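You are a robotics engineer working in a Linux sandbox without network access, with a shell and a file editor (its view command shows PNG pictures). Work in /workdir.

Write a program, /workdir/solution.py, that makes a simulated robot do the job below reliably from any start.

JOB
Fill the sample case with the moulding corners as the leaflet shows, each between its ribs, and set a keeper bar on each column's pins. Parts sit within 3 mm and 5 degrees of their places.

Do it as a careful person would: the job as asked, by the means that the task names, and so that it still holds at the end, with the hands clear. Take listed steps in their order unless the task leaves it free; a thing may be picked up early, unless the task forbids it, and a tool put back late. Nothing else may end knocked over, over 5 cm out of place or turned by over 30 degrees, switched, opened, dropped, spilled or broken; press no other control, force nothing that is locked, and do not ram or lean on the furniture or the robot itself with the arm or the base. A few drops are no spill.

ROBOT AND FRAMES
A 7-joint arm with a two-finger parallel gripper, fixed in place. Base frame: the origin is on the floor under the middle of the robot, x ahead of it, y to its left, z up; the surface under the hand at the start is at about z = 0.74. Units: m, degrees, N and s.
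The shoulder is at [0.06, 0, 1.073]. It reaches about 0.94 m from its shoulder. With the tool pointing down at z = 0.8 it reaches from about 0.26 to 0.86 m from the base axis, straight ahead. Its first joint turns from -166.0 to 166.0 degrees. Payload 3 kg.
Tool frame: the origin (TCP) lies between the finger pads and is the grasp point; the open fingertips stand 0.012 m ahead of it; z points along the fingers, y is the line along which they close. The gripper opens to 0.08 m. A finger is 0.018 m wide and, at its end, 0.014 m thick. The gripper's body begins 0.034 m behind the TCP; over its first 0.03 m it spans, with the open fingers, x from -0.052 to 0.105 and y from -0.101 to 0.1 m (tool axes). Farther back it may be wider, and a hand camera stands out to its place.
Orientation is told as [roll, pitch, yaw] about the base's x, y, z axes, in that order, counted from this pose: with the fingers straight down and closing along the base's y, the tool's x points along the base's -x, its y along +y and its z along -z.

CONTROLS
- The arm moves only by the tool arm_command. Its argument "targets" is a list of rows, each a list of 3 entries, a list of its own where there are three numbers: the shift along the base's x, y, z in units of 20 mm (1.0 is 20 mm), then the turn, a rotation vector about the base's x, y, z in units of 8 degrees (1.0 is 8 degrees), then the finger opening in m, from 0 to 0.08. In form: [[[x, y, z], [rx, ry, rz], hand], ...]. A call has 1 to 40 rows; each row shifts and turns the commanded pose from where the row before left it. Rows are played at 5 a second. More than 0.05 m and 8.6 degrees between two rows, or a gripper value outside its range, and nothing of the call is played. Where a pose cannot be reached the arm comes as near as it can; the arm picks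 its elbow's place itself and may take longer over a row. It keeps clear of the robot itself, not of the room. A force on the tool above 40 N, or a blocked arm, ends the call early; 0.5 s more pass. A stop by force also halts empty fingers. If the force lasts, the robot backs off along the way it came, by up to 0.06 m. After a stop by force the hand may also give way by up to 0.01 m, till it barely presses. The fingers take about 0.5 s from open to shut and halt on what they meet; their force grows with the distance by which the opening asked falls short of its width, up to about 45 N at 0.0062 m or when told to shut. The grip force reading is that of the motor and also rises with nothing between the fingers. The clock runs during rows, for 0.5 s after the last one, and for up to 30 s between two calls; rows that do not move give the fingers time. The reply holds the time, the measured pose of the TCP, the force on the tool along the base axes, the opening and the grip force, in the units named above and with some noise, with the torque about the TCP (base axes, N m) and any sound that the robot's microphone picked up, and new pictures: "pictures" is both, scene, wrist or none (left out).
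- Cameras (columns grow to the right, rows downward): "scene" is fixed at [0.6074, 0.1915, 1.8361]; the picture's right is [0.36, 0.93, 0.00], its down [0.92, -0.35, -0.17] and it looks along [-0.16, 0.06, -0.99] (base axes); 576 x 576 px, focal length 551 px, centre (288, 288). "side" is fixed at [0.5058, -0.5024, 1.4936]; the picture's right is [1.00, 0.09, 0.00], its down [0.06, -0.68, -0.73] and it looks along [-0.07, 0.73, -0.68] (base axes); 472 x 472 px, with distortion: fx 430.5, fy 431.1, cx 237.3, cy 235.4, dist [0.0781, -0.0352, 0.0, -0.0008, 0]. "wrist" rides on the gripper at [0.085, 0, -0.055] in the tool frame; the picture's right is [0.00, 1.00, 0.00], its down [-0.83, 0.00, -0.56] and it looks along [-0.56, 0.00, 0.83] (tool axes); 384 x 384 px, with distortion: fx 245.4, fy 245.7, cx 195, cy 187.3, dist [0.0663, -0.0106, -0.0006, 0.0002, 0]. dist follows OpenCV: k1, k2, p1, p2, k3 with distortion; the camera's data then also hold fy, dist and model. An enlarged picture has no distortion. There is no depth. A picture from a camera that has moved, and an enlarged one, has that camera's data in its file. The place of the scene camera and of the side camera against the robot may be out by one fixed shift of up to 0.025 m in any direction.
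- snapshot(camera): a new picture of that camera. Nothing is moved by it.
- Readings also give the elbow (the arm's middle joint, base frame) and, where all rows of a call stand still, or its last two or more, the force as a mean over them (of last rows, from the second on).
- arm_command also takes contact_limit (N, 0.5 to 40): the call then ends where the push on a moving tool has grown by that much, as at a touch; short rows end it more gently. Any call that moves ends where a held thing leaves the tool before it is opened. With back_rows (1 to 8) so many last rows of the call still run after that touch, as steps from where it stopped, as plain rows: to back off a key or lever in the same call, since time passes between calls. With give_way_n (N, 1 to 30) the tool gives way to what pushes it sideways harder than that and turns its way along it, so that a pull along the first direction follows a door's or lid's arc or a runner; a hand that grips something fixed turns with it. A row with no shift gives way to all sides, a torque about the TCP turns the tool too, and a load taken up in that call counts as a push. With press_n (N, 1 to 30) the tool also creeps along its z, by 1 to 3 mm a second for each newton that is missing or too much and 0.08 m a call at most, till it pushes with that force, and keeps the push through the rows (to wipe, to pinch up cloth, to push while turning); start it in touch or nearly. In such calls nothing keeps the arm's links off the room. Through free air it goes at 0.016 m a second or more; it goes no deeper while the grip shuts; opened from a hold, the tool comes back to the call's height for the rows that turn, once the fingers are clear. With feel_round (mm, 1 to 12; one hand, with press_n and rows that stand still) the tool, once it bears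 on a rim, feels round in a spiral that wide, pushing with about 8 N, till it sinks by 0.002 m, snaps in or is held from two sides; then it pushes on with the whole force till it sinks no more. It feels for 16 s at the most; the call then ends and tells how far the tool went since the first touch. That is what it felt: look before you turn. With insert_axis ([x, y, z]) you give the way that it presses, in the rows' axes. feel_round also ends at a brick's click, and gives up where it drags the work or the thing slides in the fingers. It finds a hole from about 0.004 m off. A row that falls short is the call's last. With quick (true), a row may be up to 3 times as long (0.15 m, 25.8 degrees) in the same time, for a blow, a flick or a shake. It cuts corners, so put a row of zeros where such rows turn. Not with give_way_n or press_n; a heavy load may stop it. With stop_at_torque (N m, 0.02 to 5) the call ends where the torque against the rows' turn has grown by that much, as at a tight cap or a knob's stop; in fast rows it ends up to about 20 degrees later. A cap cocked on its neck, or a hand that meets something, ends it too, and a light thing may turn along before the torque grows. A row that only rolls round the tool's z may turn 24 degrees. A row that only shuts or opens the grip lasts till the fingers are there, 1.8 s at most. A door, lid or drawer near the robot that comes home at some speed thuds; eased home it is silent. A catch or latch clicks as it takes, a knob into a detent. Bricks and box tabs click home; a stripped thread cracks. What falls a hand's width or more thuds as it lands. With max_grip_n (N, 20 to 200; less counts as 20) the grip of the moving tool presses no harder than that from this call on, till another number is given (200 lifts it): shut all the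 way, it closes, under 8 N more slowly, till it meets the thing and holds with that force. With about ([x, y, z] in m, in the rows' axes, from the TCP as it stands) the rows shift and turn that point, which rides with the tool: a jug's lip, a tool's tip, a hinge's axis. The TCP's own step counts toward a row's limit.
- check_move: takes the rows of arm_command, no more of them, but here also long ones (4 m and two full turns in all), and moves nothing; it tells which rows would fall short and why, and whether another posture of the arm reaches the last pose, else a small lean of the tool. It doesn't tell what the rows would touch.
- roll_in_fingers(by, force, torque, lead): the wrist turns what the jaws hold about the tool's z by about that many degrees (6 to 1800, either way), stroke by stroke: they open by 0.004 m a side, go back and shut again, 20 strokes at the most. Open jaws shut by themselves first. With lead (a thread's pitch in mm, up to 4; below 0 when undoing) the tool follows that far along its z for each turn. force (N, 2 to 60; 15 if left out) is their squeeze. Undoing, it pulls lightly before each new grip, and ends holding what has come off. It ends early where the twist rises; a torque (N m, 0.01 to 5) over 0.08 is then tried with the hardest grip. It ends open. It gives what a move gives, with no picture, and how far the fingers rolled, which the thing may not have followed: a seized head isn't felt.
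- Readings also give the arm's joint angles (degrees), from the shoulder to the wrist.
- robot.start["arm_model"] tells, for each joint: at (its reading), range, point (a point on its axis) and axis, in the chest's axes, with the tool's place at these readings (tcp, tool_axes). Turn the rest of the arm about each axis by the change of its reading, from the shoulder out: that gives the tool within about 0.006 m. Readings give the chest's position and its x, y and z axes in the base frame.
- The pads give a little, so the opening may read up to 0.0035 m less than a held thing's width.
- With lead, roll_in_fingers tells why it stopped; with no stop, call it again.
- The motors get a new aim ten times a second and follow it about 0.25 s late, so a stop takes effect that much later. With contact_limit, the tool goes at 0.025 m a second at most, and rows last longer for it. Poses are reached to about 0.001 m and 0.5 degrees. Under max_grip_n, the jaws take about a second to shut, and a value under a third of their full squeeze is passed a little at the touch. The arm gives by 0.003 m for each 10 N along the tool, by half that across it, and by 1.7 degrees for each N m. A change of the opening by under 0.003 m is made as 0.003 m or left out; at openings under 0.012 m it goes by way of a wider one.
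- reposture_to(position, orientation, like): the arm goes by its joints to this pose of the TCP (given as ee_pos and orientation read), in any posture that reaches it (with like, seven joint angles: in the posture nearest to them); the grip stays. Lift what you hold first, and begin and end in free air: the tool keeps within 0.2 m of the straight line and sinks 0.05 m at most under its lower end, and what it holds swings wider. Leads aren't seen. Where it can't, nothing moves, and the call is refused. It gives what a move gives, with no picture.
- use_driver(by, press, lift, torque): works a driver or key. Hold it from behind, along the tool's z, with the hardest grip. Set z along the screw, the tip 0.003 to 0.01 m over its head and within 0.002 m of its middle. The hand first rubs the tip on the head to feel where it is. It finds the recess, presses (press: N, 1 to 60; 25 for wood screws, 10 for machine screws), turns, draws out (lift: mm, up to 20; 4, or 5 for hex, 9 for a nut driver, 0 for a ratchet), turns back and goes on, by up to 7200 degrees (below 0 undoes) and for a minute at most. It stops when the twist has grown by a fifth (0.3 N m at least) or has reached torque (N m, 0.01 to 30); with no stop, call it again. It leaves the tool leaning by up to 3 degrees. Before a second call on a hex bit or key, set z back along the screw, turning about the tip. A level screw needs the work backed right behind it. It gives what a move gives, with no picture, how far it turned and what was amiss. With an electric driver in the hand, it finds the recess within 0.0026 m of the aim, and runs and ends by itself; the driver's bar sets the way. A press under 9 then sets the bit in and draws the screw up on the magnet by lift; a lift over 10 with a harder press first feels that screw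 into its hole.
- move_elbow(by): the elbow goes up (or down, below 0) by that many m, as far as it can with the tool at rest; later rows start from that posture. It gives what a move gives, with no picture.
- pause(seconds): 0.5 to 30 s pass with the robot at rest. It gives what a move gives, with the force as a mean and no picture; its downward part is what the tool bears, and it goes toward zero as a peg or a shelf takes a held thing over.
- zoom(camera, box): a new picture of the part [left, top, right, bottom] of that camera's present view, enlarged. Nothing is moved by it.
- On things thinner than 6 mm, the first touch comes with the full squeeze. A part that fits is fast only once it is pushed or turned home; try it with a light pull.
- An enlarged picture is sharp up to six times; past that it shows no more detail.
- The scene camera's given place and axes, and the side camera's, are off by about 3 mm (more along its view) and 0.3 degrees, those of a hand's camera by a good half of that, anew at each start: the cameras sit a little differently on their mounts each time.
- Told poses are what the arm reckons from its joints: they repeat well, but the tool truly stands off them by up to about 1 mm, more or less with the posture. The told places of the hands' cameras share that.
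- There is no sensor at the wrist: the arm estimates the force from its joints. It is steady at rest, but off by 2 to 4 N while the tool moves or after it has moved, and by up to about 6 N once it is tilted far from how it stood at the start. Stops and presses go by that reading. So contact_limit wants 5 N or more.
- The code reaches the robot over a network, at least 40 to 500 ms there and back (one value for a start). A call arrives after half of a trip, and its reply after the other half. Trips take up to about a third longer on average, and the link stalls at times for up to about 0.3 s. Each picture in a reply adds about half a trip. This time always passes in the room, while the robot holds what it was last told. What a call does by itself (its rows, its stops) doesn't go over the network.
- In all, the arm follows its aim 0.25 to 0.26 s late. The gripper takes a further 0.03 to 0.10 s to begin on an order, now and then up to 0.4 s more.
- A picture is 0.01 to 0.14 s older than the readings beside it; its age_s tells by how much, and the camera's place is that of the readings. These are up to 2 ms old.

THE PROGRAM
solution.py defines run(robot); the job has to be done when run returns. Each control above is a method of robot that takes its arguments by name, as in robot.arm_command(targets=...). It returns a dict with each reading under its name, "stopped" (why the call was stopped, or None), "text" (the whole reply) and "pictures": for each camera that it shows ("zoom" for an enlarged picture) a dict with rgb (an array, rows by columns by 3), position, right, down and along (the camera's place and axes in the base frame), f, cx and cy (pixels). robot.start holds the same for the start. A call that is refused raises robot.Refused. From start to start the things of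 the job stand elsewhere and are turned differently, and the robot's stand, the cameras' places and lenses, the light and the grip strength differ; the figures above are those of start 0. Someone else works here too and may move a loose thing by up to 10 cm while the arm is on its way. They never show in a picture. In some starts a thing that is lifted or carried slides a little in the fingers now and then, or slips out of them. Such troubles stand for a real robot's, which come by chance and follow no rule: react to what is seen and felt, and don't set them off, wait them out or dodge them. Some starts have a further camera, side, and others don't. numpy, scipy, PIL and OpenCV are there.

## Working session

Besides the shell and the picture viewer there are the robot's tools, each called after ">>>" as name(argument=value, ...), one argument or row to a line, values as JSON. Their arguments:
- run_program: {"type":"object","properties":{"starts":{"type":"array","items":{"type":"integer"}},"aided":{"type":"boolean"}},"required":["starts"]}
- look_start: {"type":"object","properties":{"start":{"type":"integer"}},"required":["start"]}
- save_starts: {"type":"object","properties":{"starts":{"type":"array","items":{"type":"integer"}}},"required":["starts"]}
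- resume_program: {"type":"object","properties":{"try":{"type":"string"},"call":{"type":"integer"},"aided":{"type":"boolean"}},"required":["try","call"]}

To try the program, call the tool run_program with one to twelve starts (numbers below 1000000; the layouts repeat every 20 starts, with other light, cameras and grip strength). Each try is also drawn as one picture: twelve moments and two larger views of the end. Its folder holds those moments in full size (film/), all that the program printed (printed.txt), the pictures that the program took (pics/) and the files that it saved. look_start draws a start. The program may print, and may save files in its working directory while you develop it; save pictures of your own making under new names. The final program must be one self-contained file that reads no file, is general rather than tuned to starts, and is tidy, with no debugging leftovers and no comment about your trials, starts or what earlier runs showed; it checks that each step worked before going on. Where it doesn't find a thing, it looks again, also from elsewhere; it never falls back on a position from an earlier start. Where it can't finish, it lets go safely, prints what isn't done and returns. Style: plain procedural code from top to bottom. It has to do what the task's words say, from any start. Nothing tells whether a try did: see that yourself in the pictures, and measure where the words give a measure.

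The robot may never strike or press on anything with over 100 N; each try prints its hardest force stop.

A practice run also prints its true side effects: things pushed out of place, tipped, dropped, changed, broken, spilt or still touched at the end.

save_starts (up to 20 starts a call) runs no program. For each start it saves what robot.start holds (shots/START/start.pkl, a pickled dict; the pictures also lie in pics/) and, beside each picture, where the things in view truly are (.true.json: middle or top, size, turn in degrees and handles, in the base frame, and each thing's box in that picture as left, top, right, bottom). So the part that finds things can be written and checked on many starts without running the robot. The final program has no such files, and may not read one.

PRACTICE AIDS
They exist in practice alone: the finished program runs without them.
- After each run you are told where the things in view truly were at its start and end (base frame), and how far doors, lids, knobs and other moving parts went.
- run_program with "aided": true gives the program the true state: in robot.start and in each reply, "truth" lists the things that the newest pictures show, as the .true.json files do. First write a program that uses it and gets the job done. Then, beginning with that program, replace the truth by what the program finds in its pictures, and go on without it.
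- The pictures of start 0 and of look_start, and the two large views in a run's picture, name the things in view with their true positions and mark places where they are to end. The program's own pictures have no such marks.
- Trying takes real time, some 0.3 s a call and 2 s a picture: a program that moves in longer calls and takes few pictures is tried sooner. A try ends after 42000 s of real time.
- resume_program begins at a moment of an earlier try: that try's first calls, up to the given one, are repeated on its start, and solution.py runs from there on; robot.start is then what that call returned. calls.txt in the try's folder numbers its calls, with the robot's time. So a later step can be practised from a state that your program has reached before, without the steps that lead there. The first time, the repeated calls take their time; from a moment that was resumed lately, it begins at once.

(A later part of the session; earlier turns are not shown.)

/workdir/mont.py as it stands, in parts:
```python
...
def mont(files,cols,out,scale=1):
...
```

>>> run_program(
  starts=[4,13,1,8,12,14],
  aided=true,
)

```text
start 4: the program ran to its end; ended at 41 s after 24 calls; force stops 0; side effects: none; picture: runs/007_start4/film.png
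truly, at the start (base frame, m): flat black corner sample middle [0.231, 0.617, 0.76], turned -45.0 degrees; flat white corner sample middle [0.489, 0.244, 0.76], turned 135.0 degrees; flat gold corner sample middle [0.288, 0.674, 0.76], turned -45.0 degrees; flat red corner sample middle [0.547, 0.302, 0.76], turned -45.0 degrees; flat brown corner sample middle [0.27, 0.805, 0.76], turned -45.0 degrees; keeper bar middle [0.124, 0.777, 0.757], turned -45.0 degrees; round red corner sample middle [0.677, 0.284, 0.76], turned 135.0 degrees; round brown corner sample middle [0.174, 0.56, 0.76], turned -45.0 degrees; round black corner sample middle [0.659, 0.414, 0.76], turned -45.0 degrees; round gold corner sample middle [0.156, 0.691, 0.76], turned -45.0 degrees; round white corner sample middle [0.564, 0.171, 0.76], turned 135.0 degrees; keeper bar middle [0.697, 0.204, 0.757], turned -45.0 degrees; stepped white corner sample middle [0.212, 0.746, 0.76], turned -45.0 degrees; stepped gold corner sample middle [0.619, 0.226, 0.76], turned -45.0 degrees; stepped brown corner sample middle [0.342, 0.729, 0.76], turned -45.0 degrees; stepped black corner sample middle [0.101, 0.635, 0.76], turned 135.0 degrees
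truly, at the end (base frame, m): flat black corner sample middle [0.231, 0.617, 0.76], turned -45.0 degrees; flat white corner sample middle [0.489, 0.244, 0.76], turned 135.0 degrees; flat gold corner sample middle [0.288, 0.674, 0.76], turned -45.0 degrees; flat red corner sample middle [0.547, 0.302, 0.76], turned -45.0 degrees; flat brown corner sample middle [0.27, 0.805, 0.76], turned -45.0 degrees; keeper bar middle [0.124, 0.777, 0.757], turned -45.0 degrees; round red corner sample middle [0.677, 0.284, 0.76], turned 135.0 degrees; round brown corner sample middle [0.174, 0.56, 0.76], turned -45.0 degrees; round black corner sample middle [0.659, 0.414, 0.76], turned -45.0 degrees; round gold corner sample middle [0.156, 0.691, 0.76], turned -45.0 degrees; round white corner sample middle [0.564, 0.171, 0.76], turned 135.0 degrees; keeper bar middle [0.697, 0.204, 0.757], turned -45.0 degrees; stepped white corner sample middle [0.212, 0.746, 0.76], turned -45.0 degrees; stepped gold corner sample middle [0.619, 0.226, 0.76], turned -45.0 degrees; stepped brown corner sample middle [0.342, 0.729, 0.76], turned -45.0 degrees; stepped black corner sample middle [0.101, 0.635, 0.76], turned 135.0 degrees
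0.8800038822831695 [0.41474421 0.48417552 0.76368014] 44.90370227590256
False 15.0 [0.0002 0.0003 0.0005]
False 15.0 [-0.0001 -0.0001  0.0002]
False 0.0 [-0.0002  0.0004 -0.0001]
False 10.0 [-0.0001  0.0005 -0.0002]
False 15.0 [-0.0003  0.0004 -0.0002]
False 15.0 [ 0.      0.0006 -0.0003]

start 13: the program ran to its end; ended at 32 s after 24 calls; force stops 0; side effects: none; picture: runs/007_start13/film.png
truly, at the start (base frame, m): flat black corner sample middle [0.4, 0.223, 0.76], turned -90.0 degrees; flat white corner sample middle [0.318, -0.223, 0.76], turned 90.0 degrees; flat gold corner sample middle [0.48, 0.223, 0.76], turned -90.0 degrees; flat red corner sample middle [0.4, -0.223, 0.76], turned -90.0 degrees; flat brown corner sample middle [0.56, 0.328, 0.76], turned -90.0 degrees; keeper bar middle [0.437, 0.412, 0.757], turned -90.0 degrees; round red corner sample middle [0.479, -0.328, 0.76], turned 90.0 degrees; round brown corner sample middle [0.319, 0.223, 0.76], turned -90.0 degrees; round black corner sample middle [0.559, -0.223, 0.76], turned -90.0 degrees; round gold corner sample middle [0.399, 0.328, 0.76], turned -90.0 degrees; round white corner sample middle [0.319, -0.328, 0.76], turned 90.0 degrees; keeper bar middle [0.437, -0.398, 0.757], turned -90.0 degrees; stepped white corner sample middle [0.477, 0.328, 0.76], turned -90.0 degrees; stepped gold corner sample middle [0.397, -0.328, 0.76], turned -90.0 degrees; stepped brown corner sample middle [0.557, 0.223, 0.76], turned -90.0 degrees; stepped black corner sample middle [0.321, 0.328, 0.76], turned 90.0 degrees
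truly, at the end (base frame, m): flat black corner sample middle [0.4, 0.223, 0.76], turned -90.0 degrees; flat white corner sample middle [0.318, -0.223, 0.76], turned 90.0 degrees; flat gold corner sample middle [0.48, 0.223, 0.76], turned -90.0 degrees; flat red corner sample middle [0.4, -0.223, 0.76], turned -90.0 degrees; flat brown corner sample middle [0.56, 0.328, 0.76], turned -90.0 degrees; keeper bar middle [0.437, 0.412, 0.757], turned -90.0 degrees; round red corner sample middle [0.479, -0.328, 0.76], turned 90.0 degrees; round brown corner sample middle [0.319, 0.223, 0.76], turned -90.0 degrees; round black corner sample middle [0.559, -0.223, 0.76], turned -90.0 degrees; round gold corner sample middle [0.399, 0.328, 0.76], turned -90.0 degrees; round white corner sample middle [0.319, -0.328, 0.76], turned 90.0 degrees; keeper bar middle [0.437, -0.398, 0.757], turned -90.0 degrees; stepped white corner sample middle [0.477, 0.328, 0.76], turned -90.0 degrees; stepped gold corner sample middle [0.397, -0.328, 0.76], turned -90.0 degrees; stepped brown corner sample middle [0.557, 0.223, 0.76], turned -90.0 degrees; stepped black corner sample middle [0.321, 0.328, 0.76], turned 90.0 degrees
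0.8939583156986824 [0.43700026 0.00203349 0.76250122] 0.1650148804092715
False 15.0 [ 0.0003  0.0008 -0.0001]
False 15.0 [-0.0001  0.0003 -0.0004]
False 15.0 [ 0.0001 -0.     -0.0001]
False 15.0 [-0.0001  0.0002 -0.0001]
False 15.0 [-0.0001  0.     -0.0003]
False 15.0 [ 0.      0.0003 -0.0003]

start 1: the program ran to its end; ended at 36 s after 24 calls; force stops 0; side effects: none; picture: runs/007_start1/film.png
truly, at the start (base frame, m): flat black corner sample middle [0.196, 0.441, 0.76], turned -45.0 degrees; flat white corner sample middle [0.453, 0.067, 0.76], turned 135.0 degrees; flat gold corner sample middle [0.253, 0.497, 0.76], turned -45.0 degrees; flat red corner sample middle [0.511, 0.125, 0.76], turned -45.0 degrees; flat brown corner sample middle [0.235, 0.628, 0.76], turned -45.0 degrees; keeper bar middle [0.088, 0.6, 0.757], turned -45.0 degrees; round red corner sample middle [0.642, 0.107, 0.76], turned 135.0 degrees; round brown corner sample middle [0.138, 0.383, 0.76], turned -45.0 degrees; round black corner sample middle [0.623, 0.237, 0.76], turned -45.0 degrees; round gold corner sample middle [0.121, 0.514, 0.76], turned -45.0 degrees; round white corner sample middle [0.528, -0.006, 0.76], turned 135.0 degrees; keeper bar middle [0.661, 0.028, 0.757], turned -45.0 degrees; stepped white corner sample middle [0.176, 0.569, 0.76], turned -45.0 degrees; stepped gold corner sample middle [0.584, 0.049, 0.76], turned -45.0 degrees; stepped brown corner sample middle [0.307, 0.552, 0.76], turned -45.0 degrees; stepped black corner sample middle [0.066, 0.459, 0.76], turned 135.0 degrees
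truly, at the end (base frame, m): flat black corner sample middle [0.196, 0.441, 0.76], turned -45.0 degrees; flat white corner sample middle [0.453, 0.067, 0.76], turned 135.0 degrees; flat gold corner sample middle [0.253, 0.497, 0.76], turned -45.0 degrees; flat red corner sample middle [0.511, 0.125, 0.76], turned -45.0 degrees; flat brown corner sample middle [0.235, 0.628, 0.76], turned -45.0 degrees; keeper bar middle [0.088, 0.6, 0.757], turned -45.0 degrees; round red corner sample middle [0.642, 0.107, 0.76], turned 135.0 degrees; round brown corner sample middle [0.138, 0.383, 0.76], turned -45.0 degrees; round black corner sample middle [0.623, 0.237, 0.76], turned -45.0 degrees; round gold corner sample middle [0.121, 0.514, 0.76], turned -45.0 degrees; round white corner sample middle [0.528, -0.006, 0.76], turned 135.0 degrees; keeper bar middle [0.661, 0.028, 0.757], turned -45.0 degrees; stepped white corner sample middle [0.176, 0.569, 0.76], turned -45.0 degrees; stepped gold corner sample middle [0.584, 0.049, 0.76], turned -45.0 degrees; stepped brown corner sample middle [0.307, 0.552, 0.76], turned -45.0 degrees; stepped black corner sample middle [0.066, 0.459, 0.76], turned 135.0 degrees
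0.8803668522281217 [0.38002573 0.30956977 0.76045328] 44.951488396346214
False 15.0 [-0.0005 -0.0003 -0.0002]
False 15.0 [ 0.0001 -0.0002 -0.    ]
False 15.0 [-0.      0.0002 -0.0005]
False 15.0 [-0.0002  0.0006  0.0003]
False 15.0 [-0.0004  0.0001  0.    ]
False 15.0 [-0.0001  0.0006 -0.0001]

start 8: the program ran to its end; ended at 43 s after 24 calls; force stops 0; side effects: none; picture: runs/007_start8/film.png
truly, at the start (base frame, m): flat black corner sample middle [0.196, 0.582, 0.76], turned -45.0 degrees; flat white corner sample middle [0.453, 0.209, 0.76], turned 135.0 degrees; flat gold corner sample middle [0.253, 0.639, 0.76], turned -45.0 degrees; flat red corner sample middle [0.511, 0.267, 0.76], turned -45.0 degrees; flat brown corner sample middle [0.235, 0.769, 0.76], turned -45.0 degrees; keeper bar middle [0.088, 0.742, 0.757], turned -45.0 degrees; round red corner sample middle [0.642, 0.248, 0.76], turned 135.0 degrees; round brown corner sample middle [0.138, 0.524, 0.76], turned -45.0 degrees; round black corner sample middle [0.65, 0.37, 0.76], turned -155.0 degrees; round gold corner sample middle [0.121, 0.655, 0.76], turned -45.0 degrees; round white corner sample middle [0.528, 0.135, 0.76], turned 135.0 degrees; keeper bar middle [0.661, 0.169, 0.757], turned -45.0 degrees; stepped white corner sample middle [0.176, 0.711, 0.76], turned -45.0 degrees; stepped gold corner sample middle [0.584, 0.19, 0.76], turned -45.0 degrees; stepped brown corner sample middle [0.307, 0.693, 0.76], turned -45.0 degrees; stepped black corner sample middle [0.066, 0.6, 0.76], turned 135.0 degrees
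truly, at the end (base frame, m): flat black corner sample middle [0.196, 0.582, 0.76], turned -45.0 degrees; flat white corner sample middle [0.453, 0.209, 0.76], turned 135.0 degrees; flat gold corner sample middle [0.253, 0.639, 0.76], turned -45.0 degrees; flat red corner sample middle [0.511, 0.267, 0.76], turned -45.0 degrees; flat brown corner sample middle [0.235, 0.769, 0.76], turned -45.0 degrees; keeper bar middle [0.088, 0.742, 0.757], turned -45.0 degrees; round red corner sample middle [0.642, 0.248, 0.76], turned 135.0 degrees; round brown corner sample middle [0.138, 0.524, 0.76], turned -45.0 degrees; round black corner sample middle [0.65, 0.37, 0.76], turned -155.0 degrees; round gold corner sample middle [0.121, 0.655, 0.76], turned -45.0 degrees; round white corner sample middle [0.528, 0.135, 0.76], turned 135.0 degrees; keeper bar middle [0.661, 0.169, 0.757], turned -45.0 degrees; stepped white corner sample middle [0.176, 0.711, 0.76], turned -45.0 degrees; stepped gold corner sample middle [0.584, 0.19, 0.76], turned -45.0 degrees; stepped brown corner sample middle [0.307, 0.693, 0.76], turned -45.0 degrees; stepped black corner sample middle [0.066, 0.6, 0.76], turned 135.0 degrees
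0.8896856474919043 [0.37676248 0.44940724 0.76092278] 44.598069879071495
False 15.0 [ 0.0003  0.0004 -0.0005]
False 15.0 [ 0.0002  0.0004 -0.0003]
False 5.0 [-0.      0.0002 -0.0001]
False 15.0 [ 0.     -0.0003 -0.0008]
False 15.0 [-0.      0.0003 -0.0007]
False 15.0 [ 0.0003  0.0006 -0.0006]

start 12: the program ran to its end; ended at 34 s after 24 calls; force stops 0; side effects: none; picture: runs/007_start12/film.png
truly, at the start (base frame, m): flat black corner sample middle [0.231, 0.405, 0.76], turned -45.0 degrees; flat white corner sample middle [0.489, 0.032, 0.76], turned 135.0 degrees; flat gold corner sample middle [0.288, 0.462, 0.76], turned -45.0 degrees; flat red corner sample middle [0.547, 0.09, 0.76], turned -45.0 degrees; flat brown corner sample middle [0.27, 0.593, 0.76], turned -45.0 degrees; keeper bar middle [0.124, 0.565, 0.757], turned -45.0 degrees; round red corner sample middle [0.677, 0.072, 0.76], turned 135.0 degrees; round brown corner sample middle [0.174, 0.348, 0.76], turned -45.0 degrees; round black corner sample middle [0.69, 0.187, 0.76], turned -56.0 degrees; round gold corner sample middle [0.156, 0.479, 0.76], turned -45.0 degrees; round white corner sample middle [0.564, -0.042, 0.76], turned 135.0 degrees; keeper bar middle [0.697, -0.008, 0.757], turned -45.0 degrees; stepped white corner sample middle [0.212, 0.534, 0.76], turned -45.0 degrees; stepped gold corner sample middle [0.619, 0.014, 0.76], turned -45.0 degrees; stepped brown corner sample middle [0.342, 0.516, 0.76], turned -45.0 degrees; stepped black corner sample middle [0.101, 0.423, 0.76], turned 135.0 degrees
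truly, at the end (base frame, m): flat black corner sample middle [0.231, 0.405, 0.76], turned -45.0 degrees; flat white corner sample middle [0.489, 0.032, 0.76], turned 135.0 degrees; flat gold corner sample middle [0.288, 0.462, 0.76], turned -45.0 degrees; flat red corner sample middle [0.547, 0.09, 0.76], turned -45.0 degrees; flat brown corner sample middle [0.27, 0.593, 0.76], turned -45.0 degrees; keeper bar middle [0.124, 0.565, 0.757], turned -45.0 degrees; round red corner sample middle [0.677, 0.072, 0.76], turned 135.0 degrees; round brown corner sample middle [0.174, 0.348, 0.76], turned -45.0 degrees; round black corner sample middle [0.69, 0.187, 0.76], turned -56.0 degrees; round gold corner sample middle [0.156, 0.479, 0.76], turned -45.0 degrees; round white corner sample middle [0.564, -0.042, 0.76], turned 135.0 degrees; keeper bar middle [0.697, -0.008, 0.757], turned -45.0 degrees; stepped white corner sample middle [0.212, 0.534, 0.76], turned -45.0 degrees; stepped gold corner sample middle [0.619, 0.014, 0.76], turned -45.0 degrees; stepped brown corner sample middle [0.342, 0.516, 0.76], turned -45.0 degrees; stepped black corner sample middle [0.101, 0.423, 0.76], turned 135.0 degrees
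0.8856752399899009 [0.41577088 0.27412975 0.75884703] 44.86400739219451
False 15.0 [-0.0003  0.0002  0.0002]
False 15.0 [ 0.0001  0.0001 -0.0002]
False 15.0 [ 0.     -0.0001 -0.0002]
False 15.0 [-0.0006 -0.0001 -0.0001]
False 15.0 [-0.0001 -0.      0.0004]
False 15.0 [-0.     -0.0002  0.    ]

start 14: the program ran to its end; ended at 33 s after 24 calls; force stops 0; side effects: none; picture: runs/007_start14/film.png
truly, at the start (base frame, m): flat black corner sample middle [0.6, 0.173, 0.76], turned -90.0 degrees; flat white corner sample middle [0.509, -0.268, 0.76], turned 164.0 degrees; flat gold corner sample middle [0.68, 0.173, 0.76], turned -90.0 degrees; flat red corner sample middle [0.6, -0.273, 0.76], turned -90.0 degrees; flat brown corner sample middle [0.76, 0.278, 0.76], turned -90.0 degrees; keeper bar middle [0.637, 0.362, 0.757], turned -90.0 degrees; round red corner sample middle [0.689, -0.376, 0.76], turned 3.0 degrees; round brown corner sample middle [0.519, 0.173, 0.76], turned -90.0 degrees; round black corner sample middle [0.759, -0.273, 0.76], turned -90.0 degrees; round gold corner sample middle [0.599, 0.278, 0.76], turned -90.0 degrees; round white corner sample middle [0.519, -0.378, 0.76], turned 90.0 degrees; keeper bar middle [0.637, -0.448, 0.757], turned -90.0 degrees; stepped white corner sample middle [0.677, 0.278, 0.76], turned -90.0 degrees; stepped gold corner sample middle [0.597, -0.378, 0.76], turned -90.0 degrees; stepped brown corner sample middle [0.757, 0.173, 0.76], turned -90.0 degrees; stepped black corner sample middle [0.521, 0.278, 0.76], turned 90.0 degrees
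truly, at the end (base frame, m): flat black corner sample middle [0.6, 0.173, 0.76], turned -90.0 degrees; flat white corner sample middle [0.509, -0.268, 0.76], turned 164.0 degrees; flat gold corner sample middle [0.68, 0.173, 0.76], turned -90.0 degrees; flat red corner sample middle [0.6, -0.273, 0.76], turned -90.0 degrees; flat brown corner sample middle [0.76, 0.278, 0.76], turned -90.0 degrees; keeper bar middle [0.637, 0.362, 0.757], turned -90.0 degrees; round red corner sample middle [0.689, -0.376, 0.76], turned 3.0 degrees; round brown corner sample middle [0.519, 0.173, 0.76], turned -90.0 degrees; round black corner sample middle [0.759, -0.273, 0.76], turned -90.0 degrees; round gold corner sample middle [0.599, 0.278, 0.76], turned -90.0 degrees; round white corner sample middle [0.519, -0.378, 0.76], turned 90.0 degrees; keeper bar middle [0.637, -0.448, 0.757], turned -90.0 degrees; stepped white corner sample middle [0.677, 0.278, 0.76], turned -90.0 degrees; stepped gold corner sample middle [0.597, -0.378, 0.76], turned -90.0 degrees; stepped brown corner sample middle [0.757, 0.173, 0.76], turned -90.0 degrees; stepped black corner sample middle [0.521, 0.278, 0.76], turned 90.0 degrees
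0.8867110501829465 [ 0.63588835 -0.05139445  0.76465398] -0.01279930738652834
False 15.0 [ 0.0006  0.0006 -0.0003]
False 15.0 [ 0.      0.0003 -0.0005]
False 10.0 [-0.0005  0.0002  0.0001]
False 5.0 [0.0001 0.0001 0.0001]
False 15.0 [ 0.0005  0.0005 -0.0003]
False 15.0 [-0.0002  0.0006 -0.0001]
```

```bash
cd /workdir && ls . src runs && cat src/1_head.py
```

```text
.:
base.py
fitcase.py
fitparts.py
geo.py
lib0.py
mont.py
pics
runs
shots
showlog.py
solution.py
src
start0
t.py
v

runs:
002_start18
003_start18
004_start18
005_start18
006_start18
007_start1
007_start12
007_start13
007_start14
007_start4
007_start8

src:
1_head.py
2_vision.py
3_motion.py
collect.py
wrap.py
"""Fill the sample case with the moulding corners as the leaflet shows, then set the keeper bars.

Poses are 4 x 4 matrices and lengths are in metres.
Case frame: middle of the felt, x the way the ribs point, y to the left, z up.
Corner frame: underside of the outer point, x and y along the two legs, z up.
Bar frame: middle of the underside, x along the bar, z up.
"""
from itertools import product
from types import SimpleNamespace

import cv2
import numpy as np
from numpy.linalg import inv, norm
from scipy.optimize import least_squares, linear_sum_assignment
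from scipy.spatial.transform import Rotation

PROFILES = ("flat", "round", "stepped")  # the case's columns, left to right
WIDTH = {"flat": 0.014, "round": 0.018, "stepped": 0.022, "bar": 0.013}
LEG = 0.062
ROWS = 5
COLUMN_PITCH, ROW_PITCH, FIRST_ROW = 0.100, 0.048, 0.124
RIB_OFFSET = 0.00235  # from a seated corner's side to the middle of the rib
PIN_X, POST_TOP, PIN_TOP = 0.143, 0.018, 0.031
BAR_HALF, BAR_HEIGHT, HOLE_RADIUS = 0.152, 0.010, 0.0035
MAT_Z = -0.010  # the case stands on the mat

TOOL_DOWN = np.diag([-1.0, 1.0, -1.0, 1.0])
FINGERTIP = 0.012
OPEN = 0.08
LENS, GAZE = np.array([0.085, 0.0, -0.055]), np.array([-0.56, 0.0, 0.83])  # hand camera, tool frame


class Unfinished(Exception):
    """The job cannot go on."""


# ---------------------------------------------------------------- poses

def pose(position=(0, 0, 0), yaw=0.0, pitch=0.0, roll=0.0):
    matrix = np.eye(4)
    matrix[:3, :3] = Rotation.from_euler("xyz", [roll, pitch, yaw], degrees=True).as_matrix()
    matrix[:3, 3] = position
    return matrix


def nudge(twist):
    """The pose for a shift (three numbers) and a rotation vector (three more)."""
    matrix = np.eye(4)
    matrix[:3, :3] = Rotation.from_rotvec(twist[3:]).as_matrix()
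    matrix[:3, 3] = twist[:3]
    return matrix


def apply(matrix, points):
    return np.asarray(points) @ matrix[:3, :3].T + matrix[:3, 3]


def raised(matrix, by):
    return pose((0, 0, by)) @ matrix


def heading(matrix):
    return np.degrees(np.arctan2(matrix[1, 0], matrix[0, 0]))


def tilt(matrix):
    return np.degrees(np.arccos(np.clip(matrix[2, 2], -1, 1)))


def angle_between(a, b):
    return np.degrees(Rotation.from_matrix(a[:3, :3].T @ b[:3, :3]).magnitude())


# ---------------------------------------------------------------- shapes

def skin(rings):
    """The outward-facing triangles of a surface through a row of closed rings."""
    rings = np.asarray(rings, float)
    a, b = rings[:-1], rings[1:]
    a2, b2 = np.roll(a, -1, 1), np.roll(b, -1, 1)
    faces = np.concatenate([np.stack([a, a2, b2], 2), np.stack([a, b2, b], 2)]).reshape(-1, 3, 3)
    faces = faces[norm(np.cross(faces[:, 1] - faces[:, 0], faces[:, 2] - faces[:, 0]), axis=1) > 1e-12]
    return faces if np.linalg.det(faces).sum() > 0 else faces[:, ::-1]


def mitred(section, length):
    """Two legs of this cross-section (inward, up), joined at a right angle."""
    core = [tuple(np.mean(section, 0))] * len(section)
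    return skin([[(length, v, z) for v, z in core], [(length, v, z) for v, z in section],
                 [(v, v, z) for v, z in section],
                 [(v, length, z) for v, z in section], [(v, length, z) for v, z in core]])


def turned(section):
    """A round body from (radius, height) pairs."""
    angles = np.linspace(0, 2 * np.pi, 16, endpoint=False)
    return skin([[(r * np.cos(a), r * np.sin(a), z) for a in angles] for r, z in section])


def boxed(section):
    """A rectangular body from (half length, half width, height) triples."""
    return skin([[(x, y, z), (-x, y, z), (-x, -y, z), (x, -y, z)] for x, y, z in section])


def shape_of(faces, spacing):
    """A mesh with points along its edges, each with the edge's direction and two face normals."""
    normals = np.cross(faces[:, 1] - faces[:, 0], faces[:, 2] - faces[:, 0])
    normals /= norm(normals, axis=1, keepdims=True)
    first_side, samples = {}, []
    for face, normal in zip(faces.round(7), normals):
        for a, b in zip(face, np.roll(face, -1, 0)):
            first_side[(*a, *b)] = normal
            other = first_side.get((*b, *a))
            if other is not None and normal @ other < 0.9995:
                count = max(1, round(norm(b - a) / spacing))
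                samples += [(a + (b - a) * (k + 0.5) / count, (b - a) / norm(b - a), normal, other)
                            for k in range(count)]
    points, directions, left, right = np.array(samples).transpose(1, 0, 2)
    return SimpleNamespace(faces=faces, points=points, directions=directions, left=left, right=right,
                           middle=points.mean(0))


def slot(column, row):
    return pose((FIRST_ROW - row * ROW_PITCH, (1 - column) * COLUMN_PITCH, 0), 135)


def ribs():
    """Each rib's slot, its distance inward from the corner's outer side, and its length."""
    for (column, profile), row in product(enumerate(PROFILES), range(ROWS)):
        yield slot(column, row), -RIB_OFFSET, 0.030
        yield slot(column, row), WIDTH[profile] + RIB_OFFSET, 0.045


def build_shapes():
    tops = {"flat": [(0.014, 0.0157), (0, 0.0157)],
            "round": [(0.009 + 0.009 * np.cos(a), 0.0105 + 0.0065 * np.sin(a)) for a in np.linspace(0, np.pi, 9)],
            "stepped": [(0.022, 0.0104), (0.015, 0.0104), (0.015, 0.0137), (0.008, 0.0137), (0.008, 0.017),
                        (0, 0.017)]}
    shapes = {}
    for profile, top in tops.items():
        w = WIDTH[profile]
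        rebate = [(0, 0), (w - 0.004, 0), (w - 0.004, 0.003), (w, 0.003)]
        shapes[profile] = shape_of(mitred(rebate + top, LEG), 0.0015)

    x, y = BAR_HALF, WIDTH["bar"] / 2
    hole_rim = turned([(HOLE_RADIUS, BAR_HEIGHT - 1e-4), (HOLE_RADIUS, BAR_HEIGHT + 1e-5), (0, BAR_HEIGHT + 1e-5)])
    bar = [boxed([(0, 0, 0), (x, y, 0), (x, y, BAR_HEIGHT), (0, 0, BAR_HEIGHT)])]
    shapes["bar"] = shape_of(np.concatenate(bar + [hole_rim + (end, 0, 0) for end in (PIN_X, -PIN_X)]), 0.0015)

    case = [boxed([(0, 0, MAT_Z), (0.162, 0.158, MAT_Z), (0.162, 0.158, 0.008), (0.156, 0.152, 0.008),
                   (0.156, 0.152, 0), (0, 0, 0)])]
    roof = [(-0.0015, 0), (0.0015, 0), (0.0015, 0.0048), (0, 0.006), (-0.0015, 0.0048)]
    case += [apply(at, mitred([(inward + v, z) for v, z in roof], length)) for at, inward, length in ribs()]
    pin = turned([(0, 0), (0.006, 0), (0.006, POST_TOP), (0.0025, POST_TOP), (0.0025, PIN_TOP - 0.0016),
                  (0.0014, PIN_TOP), (0, PIN_TOP)])
    case += [pin + (end, side * COLUMN_PITCH, 0) for end, side in product((PIN_X, -PIN_X), (1, 0, -1))]
    shapes["case"] = shape_of(np.concatenate(case), 0.004)
    return shapes


SHAPES = build_shapes()


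def finger_faces(opening):
    """A generous hull round both fingers, in the tool frame."""
    section = [(0, 0.007, 0.007, 0.0135), (0.0105, -0.001, 0.0155, 0.0135), (0.012, -0.001, 0.018, -0.007),
               (0.014, 0.002, 0.032, -0.045), (0, 0.007, 0.007, -0.045)]
    return np.concatenate([skin([[(end * x, side * (opening / 2 + y), z)
                                  for end, y in ((1, inner), (-1, inner), (-1, outer), (1, outer))]
                                 for x, inner, outer, z in section]) for side in (1, -1)])
```

```bash
cd /workdir && cat src/2_vision.py src/3_motion.py src/collect.py src/wrap.py; cat mont.py
```

```text
# ---------------------------------------------------------------- pictures

def view_of(picture, mount=np.eye(4), fingers=np.empty((0, 3, 3))):
    """A picture with its camera, its colour gradients and the fingers that cover part of it."""
    camera = np.eye(4)
    axes = np.stack([picture["right"], picture["down"], picture["along"]], 1)
    camera[:3, :3], camera[:3, 3] = Rotation.from_matrix(axes).as_matrix(), picture["position"]
    rgb = np.asarray(picture["rgb"], np.float32)
    opponent = cv2.GaussianBlur(rgb @ np.float32([[0.33, 1, 0.5], [0.34, -1, 0.5], [0.33, 0, -1]]), (0, 0), 0.7)
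    return SimpleNamespace(rgb=rgb, camera=camera @ mount, fingers=fingers,
                           dx=cv2.Sobel(opponent, -1, 1, 0) / 8, dy=cv2.Sobel(opponent, -1, 0, 1) / 8,
                           focal=np.array([picture["f"], picture.get("fy", picture["f"])]),
                           centre=np.array([picture["cx"], picture["cy"]]) - 0.5,
                           lens=picture.get("dist", np.zeros(5)))


def project(view, points):
    local = apply(inv(view.camera), points)
    depth = np.maximum(local[..., 2], 1e-3)
    x, y = local[..., 0] / depth, local[..., 1] / depth
    k1, k2, p1, p2, k3 = view.lens
    r = np.minimum(x * x + y * y, 2)
    gain = 1 + r * (k1 + r * (k2 + r * k3))
    bent = [x * gain + 2 * p1 * x * y + p2 * (r + 2 * x * x), y * gain + 2 * p2 * x * y + p1 * (r + 2 * y * y)]
    return np.stack(bent, -1) * view.focal + view.centre


def sample(image, pixels):
    """The image's values at a grid of pixel positions."""
    return cv2.remap(image, np.float32(pixels), None, cv2.INTER_CUBIC, borderMode=cv2.BORDER_REPLICATE)


def in_sight(view, points, faces):
    """Which points lie in the picture and behind none of these triangles or the fingers."""
    pixels = project(view, points)
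    seen = (pixels.min(1) > 3) & (pixels.max(1) < len(view.rgb) - 4)
    eye = view.camera[:3, 3]
    faces = np.concatenate([view.fingers, *faces]) - eye
    faces = faces[np.linalg.det(faces) < -1e-13]
    rays = points[seen] - eye
    a, b, c = np.float32(inv(faces).transpose(2, 0, 1)) @ np.float32(rays.T)
    seen[seen] = ~((a >= 0) & (b >= 0) & (c >= 0) & (a + b + c > 1 + 0.0004 / norm(rays, axis=1))).any(0)
    return seen


def visible_edges(view, shape, at, blockers=(), creases=True):
    """The points and directions of the shape's edges that the view shows."""
    to_eye = apply(inv(at), view.camera[:3, 3]) - shape.points
    left, right = (to_eye * shape.left).sum(1) > 0, (to_eye * shape.right).sum(1) > 0
    sharp = (shape.left * shape.right).sum(1) < 0.75
    keep = (left ^ right) | (left & right & sharp & creases)
    keep[keep] = in_sight(view, apply(at, shape.points[keep]), [apply(at, shape.faces), *blockers])
    return shape.points[keep], shape.directions[keep]


def find_edges(view, at, points, directions, reach):
    """Across each model edge: its normal in the picture, the way to the best edge found, and a weight."""
    pixels = project(view, apply(at, points))
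    along = project(view, apply(at, points + 1e-4 * directions)) - pixels
    along /= norm(along, axis=1, keepdims=True) + 1e-12
    normals = along[:, ::-1] * (-1, 1)
    steps = np.arange(-reach - 1, reach + 1.01, 0.5)
    slope = 0
    for shift in (-1.5, 0, 1.5):
        line = (pixels + shift * along)[:, None] + steps[:, None] * normals[:, None]
        slope += sample(view.dx, line) * normals[:, :1, None] + sample(view.dy, line) * normals[:, 1:, None]
    strength = norm(slope, axis=2) / 3
    before, here, after = strength[:, :-2], strength[:, 1:-1], strength[:, 2:]
    merit = ((here >= before) & (here > after) & (here > 0.8)) * np.sqrt(here) * np.exp(-(steps[1:-1] / reach) ** 2)
    best = np.arange(len(points)), merit.argmax(1)
    fraction = 0.25 * (before - after)[best] / np.minimum((before - 2 * here + after)[best], -1e-6)
    weights = (merit[best] > 0) * np.minimum(here[best] / 4, 1)
    return normals, steps[1:-1][best[1]] + np.clip(fraction, -0.25, 0.25), weights


def fit(view, kind, guess, slack, reaches, pivot=None, blockers=()):
    """Fit a shape's edges to the view. Returns its pose and the share of its edges that match.

    slack is how far the guess may be off, along and about the pivot's axes (mm and degrees);
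    reaches are the pixels to search in each round.
    """
    shape = SHAPES[kind]
    pivot = guess @ pose(shape.middle) if pivot is None else pivot
    offset = inv(pivot) @ guess
    scale = np.r_[np.array(slack[:3]) / 1000, np.radians(slack[3:])]
    change, at = np.zeros(6), guess
    for turn, reach in enumerate(reaches):
        if turn % 2 == 0:
            points, directions = visible_edges(view, shape, at, blockers, creases=kind != "case")
            if len(points) < 40:
                return guess, 0.0
        normals, gaps, weights = find_edges(view, at, points, directions, reach)
        pixels = project(view, apply(at, points))
        moved = [project(view, apply(pivot @ nudge((change + 1e-3 * axis) * scale) @ offset, points))
                 for axis in np.eye(6)]
        slopes = ((moved - pixels) * normals).sum(2).T / 1e-3
        step = np.zeros(6)
        for spread in np.linspace(reach, reach / 3, 6):
            weighted = slopes.T * weights / (1 + ((gaps - slopes @ step) / spread) ** 2) ** 2 / reach ** 2
            step = np.linalg.solve(weighted @ slopes + np.eye(6), weighted @ gaps - change)
        change += step
        at = pivot @ nudge(change * scale) @ offset
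    _, gaps, weights = find_edges(view, at, points, directions, 2)
    return at, float(np.mean(np.sqrt(weights) * np.exp(-(gaps / 1.2) ** 2)))


def plan_view(view, plane, half_x, half_y, cell):
    """The picture laid flat on a plane: columns run along its x, rows along its y."""
    x, y = np.meshgrid(np.arange(-half_x, half_x, cell), np.arange(-half_y, half_y, cell))
    return sample(view.rgb, project(view, apply(plane, np.stack([x, y, 0 * x], -1))))


def spot_case(view, around, half):
    """The case's rough pose, from the pattern of its wooden ribs and walls; None if it is not distinct."""
    cell, radius, cap = 0.003, 80, 0.01

    def thin_lines(image):
        return cv2.GaussianBlur(image, (0, 0), 1) - cv2.GaussianBlur(image, (0, 0), 2.5)

    plan = plan_view(view, pose(around), half, half, cell)
    wood = np.clip(thin_lines((plan[..., 0] - plan[..., 2]) / (plan.sum(2) + 60)), -cap, cap) / cap
    lines = [apply(at, [(length, v, 0), (v, v, 0), (v, length, 0)]) for at, v, length in ribs()]
    lines.append(np.array([(1, 1, 0), (-1, 1, 0), (-1, -1, 0), (1, -1, 0), (1, 1, 0)]) * (0.159, 0.155, 0))
    matches = []
    for yaw in np.arange(0, 360, 1.5):
        pattern = np.zeros((2 * radius + 1, 2 * radius + 1), np.uint8)
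        drawn = [np.int32((apply(pose(yaw=yaw), line)[:, :2] / cell + radius) * 16) for line in lines]
        pattern = thin_lines(np.float32(cv2.polylines(pattern, drawn, False, 255, 1, cv2.LINE_AA, 4)))
        _, score, _, corner = cv2.minMaxLoc(cv2.matchTemplate(wood, pattern / abs(pattern).sum(), cv2.TM_CCORR))
        matches.append((score, yaw, corner))
    score, yaw, corner = max(matches)
    rival = max(other for other, turn, _ in matches if abs((turn - yaw + 180) % 360 - 180) > 20)
    if score < max(0.15, 1.4 * rival):
        return None
    return pose(around) @ pose((*((np.array(corner) + radius) * cell - half), -0.004), yaw)


# ---------------------------------------------------------------- moving

def take_reading(job, reply):
    roll, pitch, yaw = reply["orientation"]
    job.tool = pose(reply["ee_pos"], yaw, pitch, roll) @ TOOL_DOWN
    job.width = reply["gripper_width"]


def wrist_turn(job, tool):
    """The tool's heading from the arm's, counted through the range of the last joint."""
    x, y, _ = tool[:3, 3] - job.shoulder
    bearing = np.degrees(np.arctan2(y, x))
    return (heading(tool @ TOOL_DOWN) - bearing + 135) % 360 - 135, bearing


def reachable(job, tool):
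    """Whether the arm gets there without being stretched, folded up or at the end of its last joint."""
    local = apply(inv(tool), job.shoulder)
    span = np.hypot(norm(local[:2]) - norm(job.wrist[:2]), local[2] - job.wrist[2])
    return 0.19 < span < job.arm_length - 0.015 and -105 < wrist_turn(job, tool)[0] < 195


def move(job, *goals, step=0.03, opening=None, **options):
    """Go through these poses in straight lines. Returns why the arm stopped early, if it did."""
    def coordinates(tool):
        roll, pitch, _ = Rotation.from_matrix((tool @ TOOL_DOWN)[:3, :3]).as_euler("xyz", degrees=True)
        return np.r_[tool[:3, 3], sum(wrist_turn(job, tool)), pitch, roll]

    job.opening = job.opening if opening is None else opening
    path = [job.aim]
    for goal in goals:
        a, b = coordinates(path[-1]), coordinates(goal)
        count = int(max(norm((b - a)[:3]) / step, norm((b - a)[3:]) / 7)) + 1
        path += [pose(c[:3], *c[3:]) @ TOOL_DOWN for c in np.linspace(a, b, count + 1)[1:]]
    path.append(path[-1])
    rows = [[((b - a)[:3, 3] / 0.02).tolist(),
             (Rotation.from_matrix(b[:3, :3] @ a[:3, :3].T).as_rotvec(degrees=True) / 8).tolist(),
             float(job.opening)] for a, b in zip(path, path[1:])]
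    for first in range(0, len(rows), 40):
        reply = job.robot.arm_command(targets=rows[first:first + 40], **options)
        take_reading(job, reply)
        if reply["stopped"]:
            job.aim = job.tool
            return reply["stopped"]
    # Rows count from the commanded pose, which is not told: take it as halfway between aim and reading.
    error = inv(path[-1]) @ job.tool
    job.aim = path[-1] @ nudge(np.r_[error[:3, 3], Rotation.from_matrix(error[:3, :3]).as_rotvec()] / 2)
    if norm(error[:3, 3]) > 0.005:
        job.aim = job.tool
    return None


def look(job):
    picture = job.robot.snapshot(camera="wrist")["pictures"]["wrist"]
    view = view_of(picture, job.mount)
    job.tool = view.camera @ inv(job.lens @ job.mount)
    view.fingers = apply(job.tool, finger_faces(job.width))
    return view


def viewpoint(job, point, distance, yaw, pitch):
    """A tool pose with this point in the middle of the hand camera's picture, pitched as reach allows."""
    for change in sorted(range(-40, 25, 5), key=abs):
        tool = pose(point, yaw, pitch + change) @ TOOL_DOWN @ pose(-LENS - distance * GAZE)
        if reachable(job, tool):
            return tool
    return None


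def look_at(job, point, distance, yaw=0, pitch=15):
    """A view of a point of the case frame, with the empty hand open; None if it is out of reach."""
    tool = viewpoint(job, apply(job.case, point), distance, heading(job.case) + yaw, pitch)
    if tool is None:
        return None
    move(job, tool, step=0.04, opening=OPEN)
    return look(job)


def begin(robot):
    model = robot.start["arm_model"]
    joints = np.array(model["point"])
    job = SimpleNamespace(robot=robot, opening=OPEN, mount=np.eye(4), case=None, things=[],
                          shoulder=robot.start["chest position"] + joints[1],
                          arm_length=norm(joints[3] - joints[1]) + norm(joints[5] - joints[3]),
                          wrist=np.array(model["tool_axes"]) @ (joints[5] - model["tcp"]))
    take_reading(job, robot.start)
    job.aim = job.tool
    job.lens = inv(job.tool) @ view_of(robot.start["pictures"]["wrist"]).camera
    return job


def run(robot):
    job = begin(robot)
    job.case = spot_case(view_of(robot.start["pictures"]["scene"]), (0.3, 0, 0.765), 0.9)
    if job.case is None: job.case = spot_case(view_of(robot.start["pictures"]["side"]), (0.3, 0, 0.765), 0.9)
    v = look_at(job, (0.02, 0, 0), 0.30, 0, 20)
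    c = spot_case(v, job.case[:3, 3] + (0, 0, .004), 0.32)
    job.case, s = fit(v, "case", c, (5, 5, 10, 1, 1, 2), (5, 4, 3, 2, 2, 1.5))
    print(s, job.case[:3, 3], heading(job.case))
    for p, d, y, t in (((0.27, 0, 0.09), 0.32, 0, -20), ((0.06, 0.03, 0), 0.17, -50, 0), ((-0.05, 0, 0), 0.16, 0, 20), ((0, -0.05, 0), 0.17, 50, 0), ((0.0, 0.05, 0), 0.17, 130, 0)):
        look_at(job, p, d, y, t)
    for x, y in ((-.09, .3), (.02, .3), (.13, .3), (.13, -.3), (.02, -.3), (-.09, -.3)):
        print(look_at(job, (x, y, 0), 0.24) is None, tilt(job.tool @ TOOL_DOWN).round(), (job.tool - job.aim)[:3, 3].round(4))


_run = run
class _Tap:
    def __init__(s, robot):
        s._r = robot; s.start = robot.start; s.Refused = robot.Refused; s.log = [("start", {}, dict(robot.start))]
    def __getattr__(s, name):
        def call(**kw):
            try: r = getattr(s._r, name)(**kw)
            except s._r.Refused as e:
                s.log.append((name, kw, str(e))); print("REFUSED", name, e); raise
            s.log.append((name, kw, dict(r)))
            if r.get("stopped") and "as much as was asked" not in r["stopped"]: print("   #", len(s.log) - 1, r["stopped"])
            for line in r["text"].splitlines():
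                if "sound" in line or "heard" in line: print("   #", len(s.log) - 1, line)
            return r
        return call
def run(robot):
    import pickle, gzip
    tap = _Tap(robot)
    try: _run(tap)
    finally:
        with gzip.open("log.pkl.gz", "wb", compresslevel=1) as f: pickle.dump(tap.log, f)
import cv2,numpy as np,sys
def mont(files,cols,out,scale=1):
    ims=[cv2.imread(f) if isinstance(f,str) else f for f in files]
    ims=[cv2.resize(i,None,fx=scale,fy=scale,interpolation=cv2.INTER_AREA if scale<1 else cv2.INTER_CUBIC) for i in ims]
    h=max(i.shape[0] for i in ims);w=max(i.shape[1] for i in ims)
    rows=-(-len(ims)//cols)
    M=np.zeros((rows*h,cols*w,3),np.uint8)
    for k,i in enumerate(ims):
        r,c=divmod(k,cols);M[r*h:r*h+i.shape[0],c*w:c*w+i.shape[1]]=i
    cv2.imwrite(out,M)
if __name__=='__main__':
    mont(sys.argv[4:],int(sys.argv[2]),sys.argv[1],float(sys.argv[3]))
```

```bash
cd /workdir && cat > dev.py <<'EOF'
import gzip,pickle,sys,time,glob
exec(open('/workdir/src/1_head.py').read())
for f in sorted(glob.glob('/workdir/src/[2-9]_*.py')): exec(open(f).read())
from mont import mont
np.set_printoptions(precision=4,suppress=True,linewidth=160)
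def load(d): return pickle.load(gzip.open(f'/workdir/runs/{d}/log.pkl.gz'))
def snaps(log): return [r for n,k,r in log if n=='snapshot']
def bgr(a): return np.ascontiguousarray(np.uint8(np.clip(a,0,255))[...,::-1])
EOF
python - <<'EOF'
from dev import *
for s in (4,8):
    L=load(f'007_start{s}')
    mont([bgr(r['pictures']['wrist']['rgb']) for r in snaps(L)],4,f'v/c{s}.png')
r=snaps(L)[0]; print(r.keys()); print(r['text']); print(r['truth'][:3]); print({k:v for k,v in r['pictures']['wrist'].items() if k!='rgb'})
EOF
cat runs/007_start4/printed.txt
```

```text
dict_keys(['stopped', 'text', 'taken', 'truth', 'pictures'])
taken
[{'name': 'flat black corner sample', 'centre': [0.196, 0.582, 0.76], 'size': [0.088, 0.054, 0.016], 'yaw': -45.0, 'tilt': 0, 'foot_top_z': [0.752, 0.768]}, {'name': 'flat white corner sample', 'centre': [0.453, 0.209, 0.76], 'size': [0.088, 0.054, 0.016], 'yaw': 135.0, 'tilt': 0, 'foot_top_z': [0.752, 0.768]}, {'name': 'flat gold corner sample', 'centre': [0.253, 0.639, 0.76], 'size': [0.088, 0.054, 0.016], 'yaw': -45.0, 'tilt': 0, 'foot_top_z': [0.752, 0.768]}]
{'position': array([0.3376, 0.4184, 1.0521]), 'right': array([-0.7047,  0.7095,  0.002 ]), 'down': array([0.6886, 0.6834, 0.2426]), 'along': array([ 0.1707,  0.1723, -0.9702]), 'f': 245.4, 'cx': 195.0, 'cy': 187.3, 'fy': 245.7, 'dist': array([ 0.0663, -0.0106, -0.0006,  0.0002,  0.    ]), 'model': 'radial', 'age_s': 0.026}
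0.8800038822831695 [0.41474421 0.48417552 0.76368014] 44.90370227590256
False 15.0 [0.0002 0.0003 0.0005]
False 15.0 [-0.0001 -0.0001  0.0002]
False 0.0 [-0.0002  0.0004 -0.0001]
False 10.0 [-0.0001  0.0005 -0.0002]
False 15.0 [-0.0003  0.0004 -0.0002]
False 15.0 [ 0.      0.0006 -0.0003]
```

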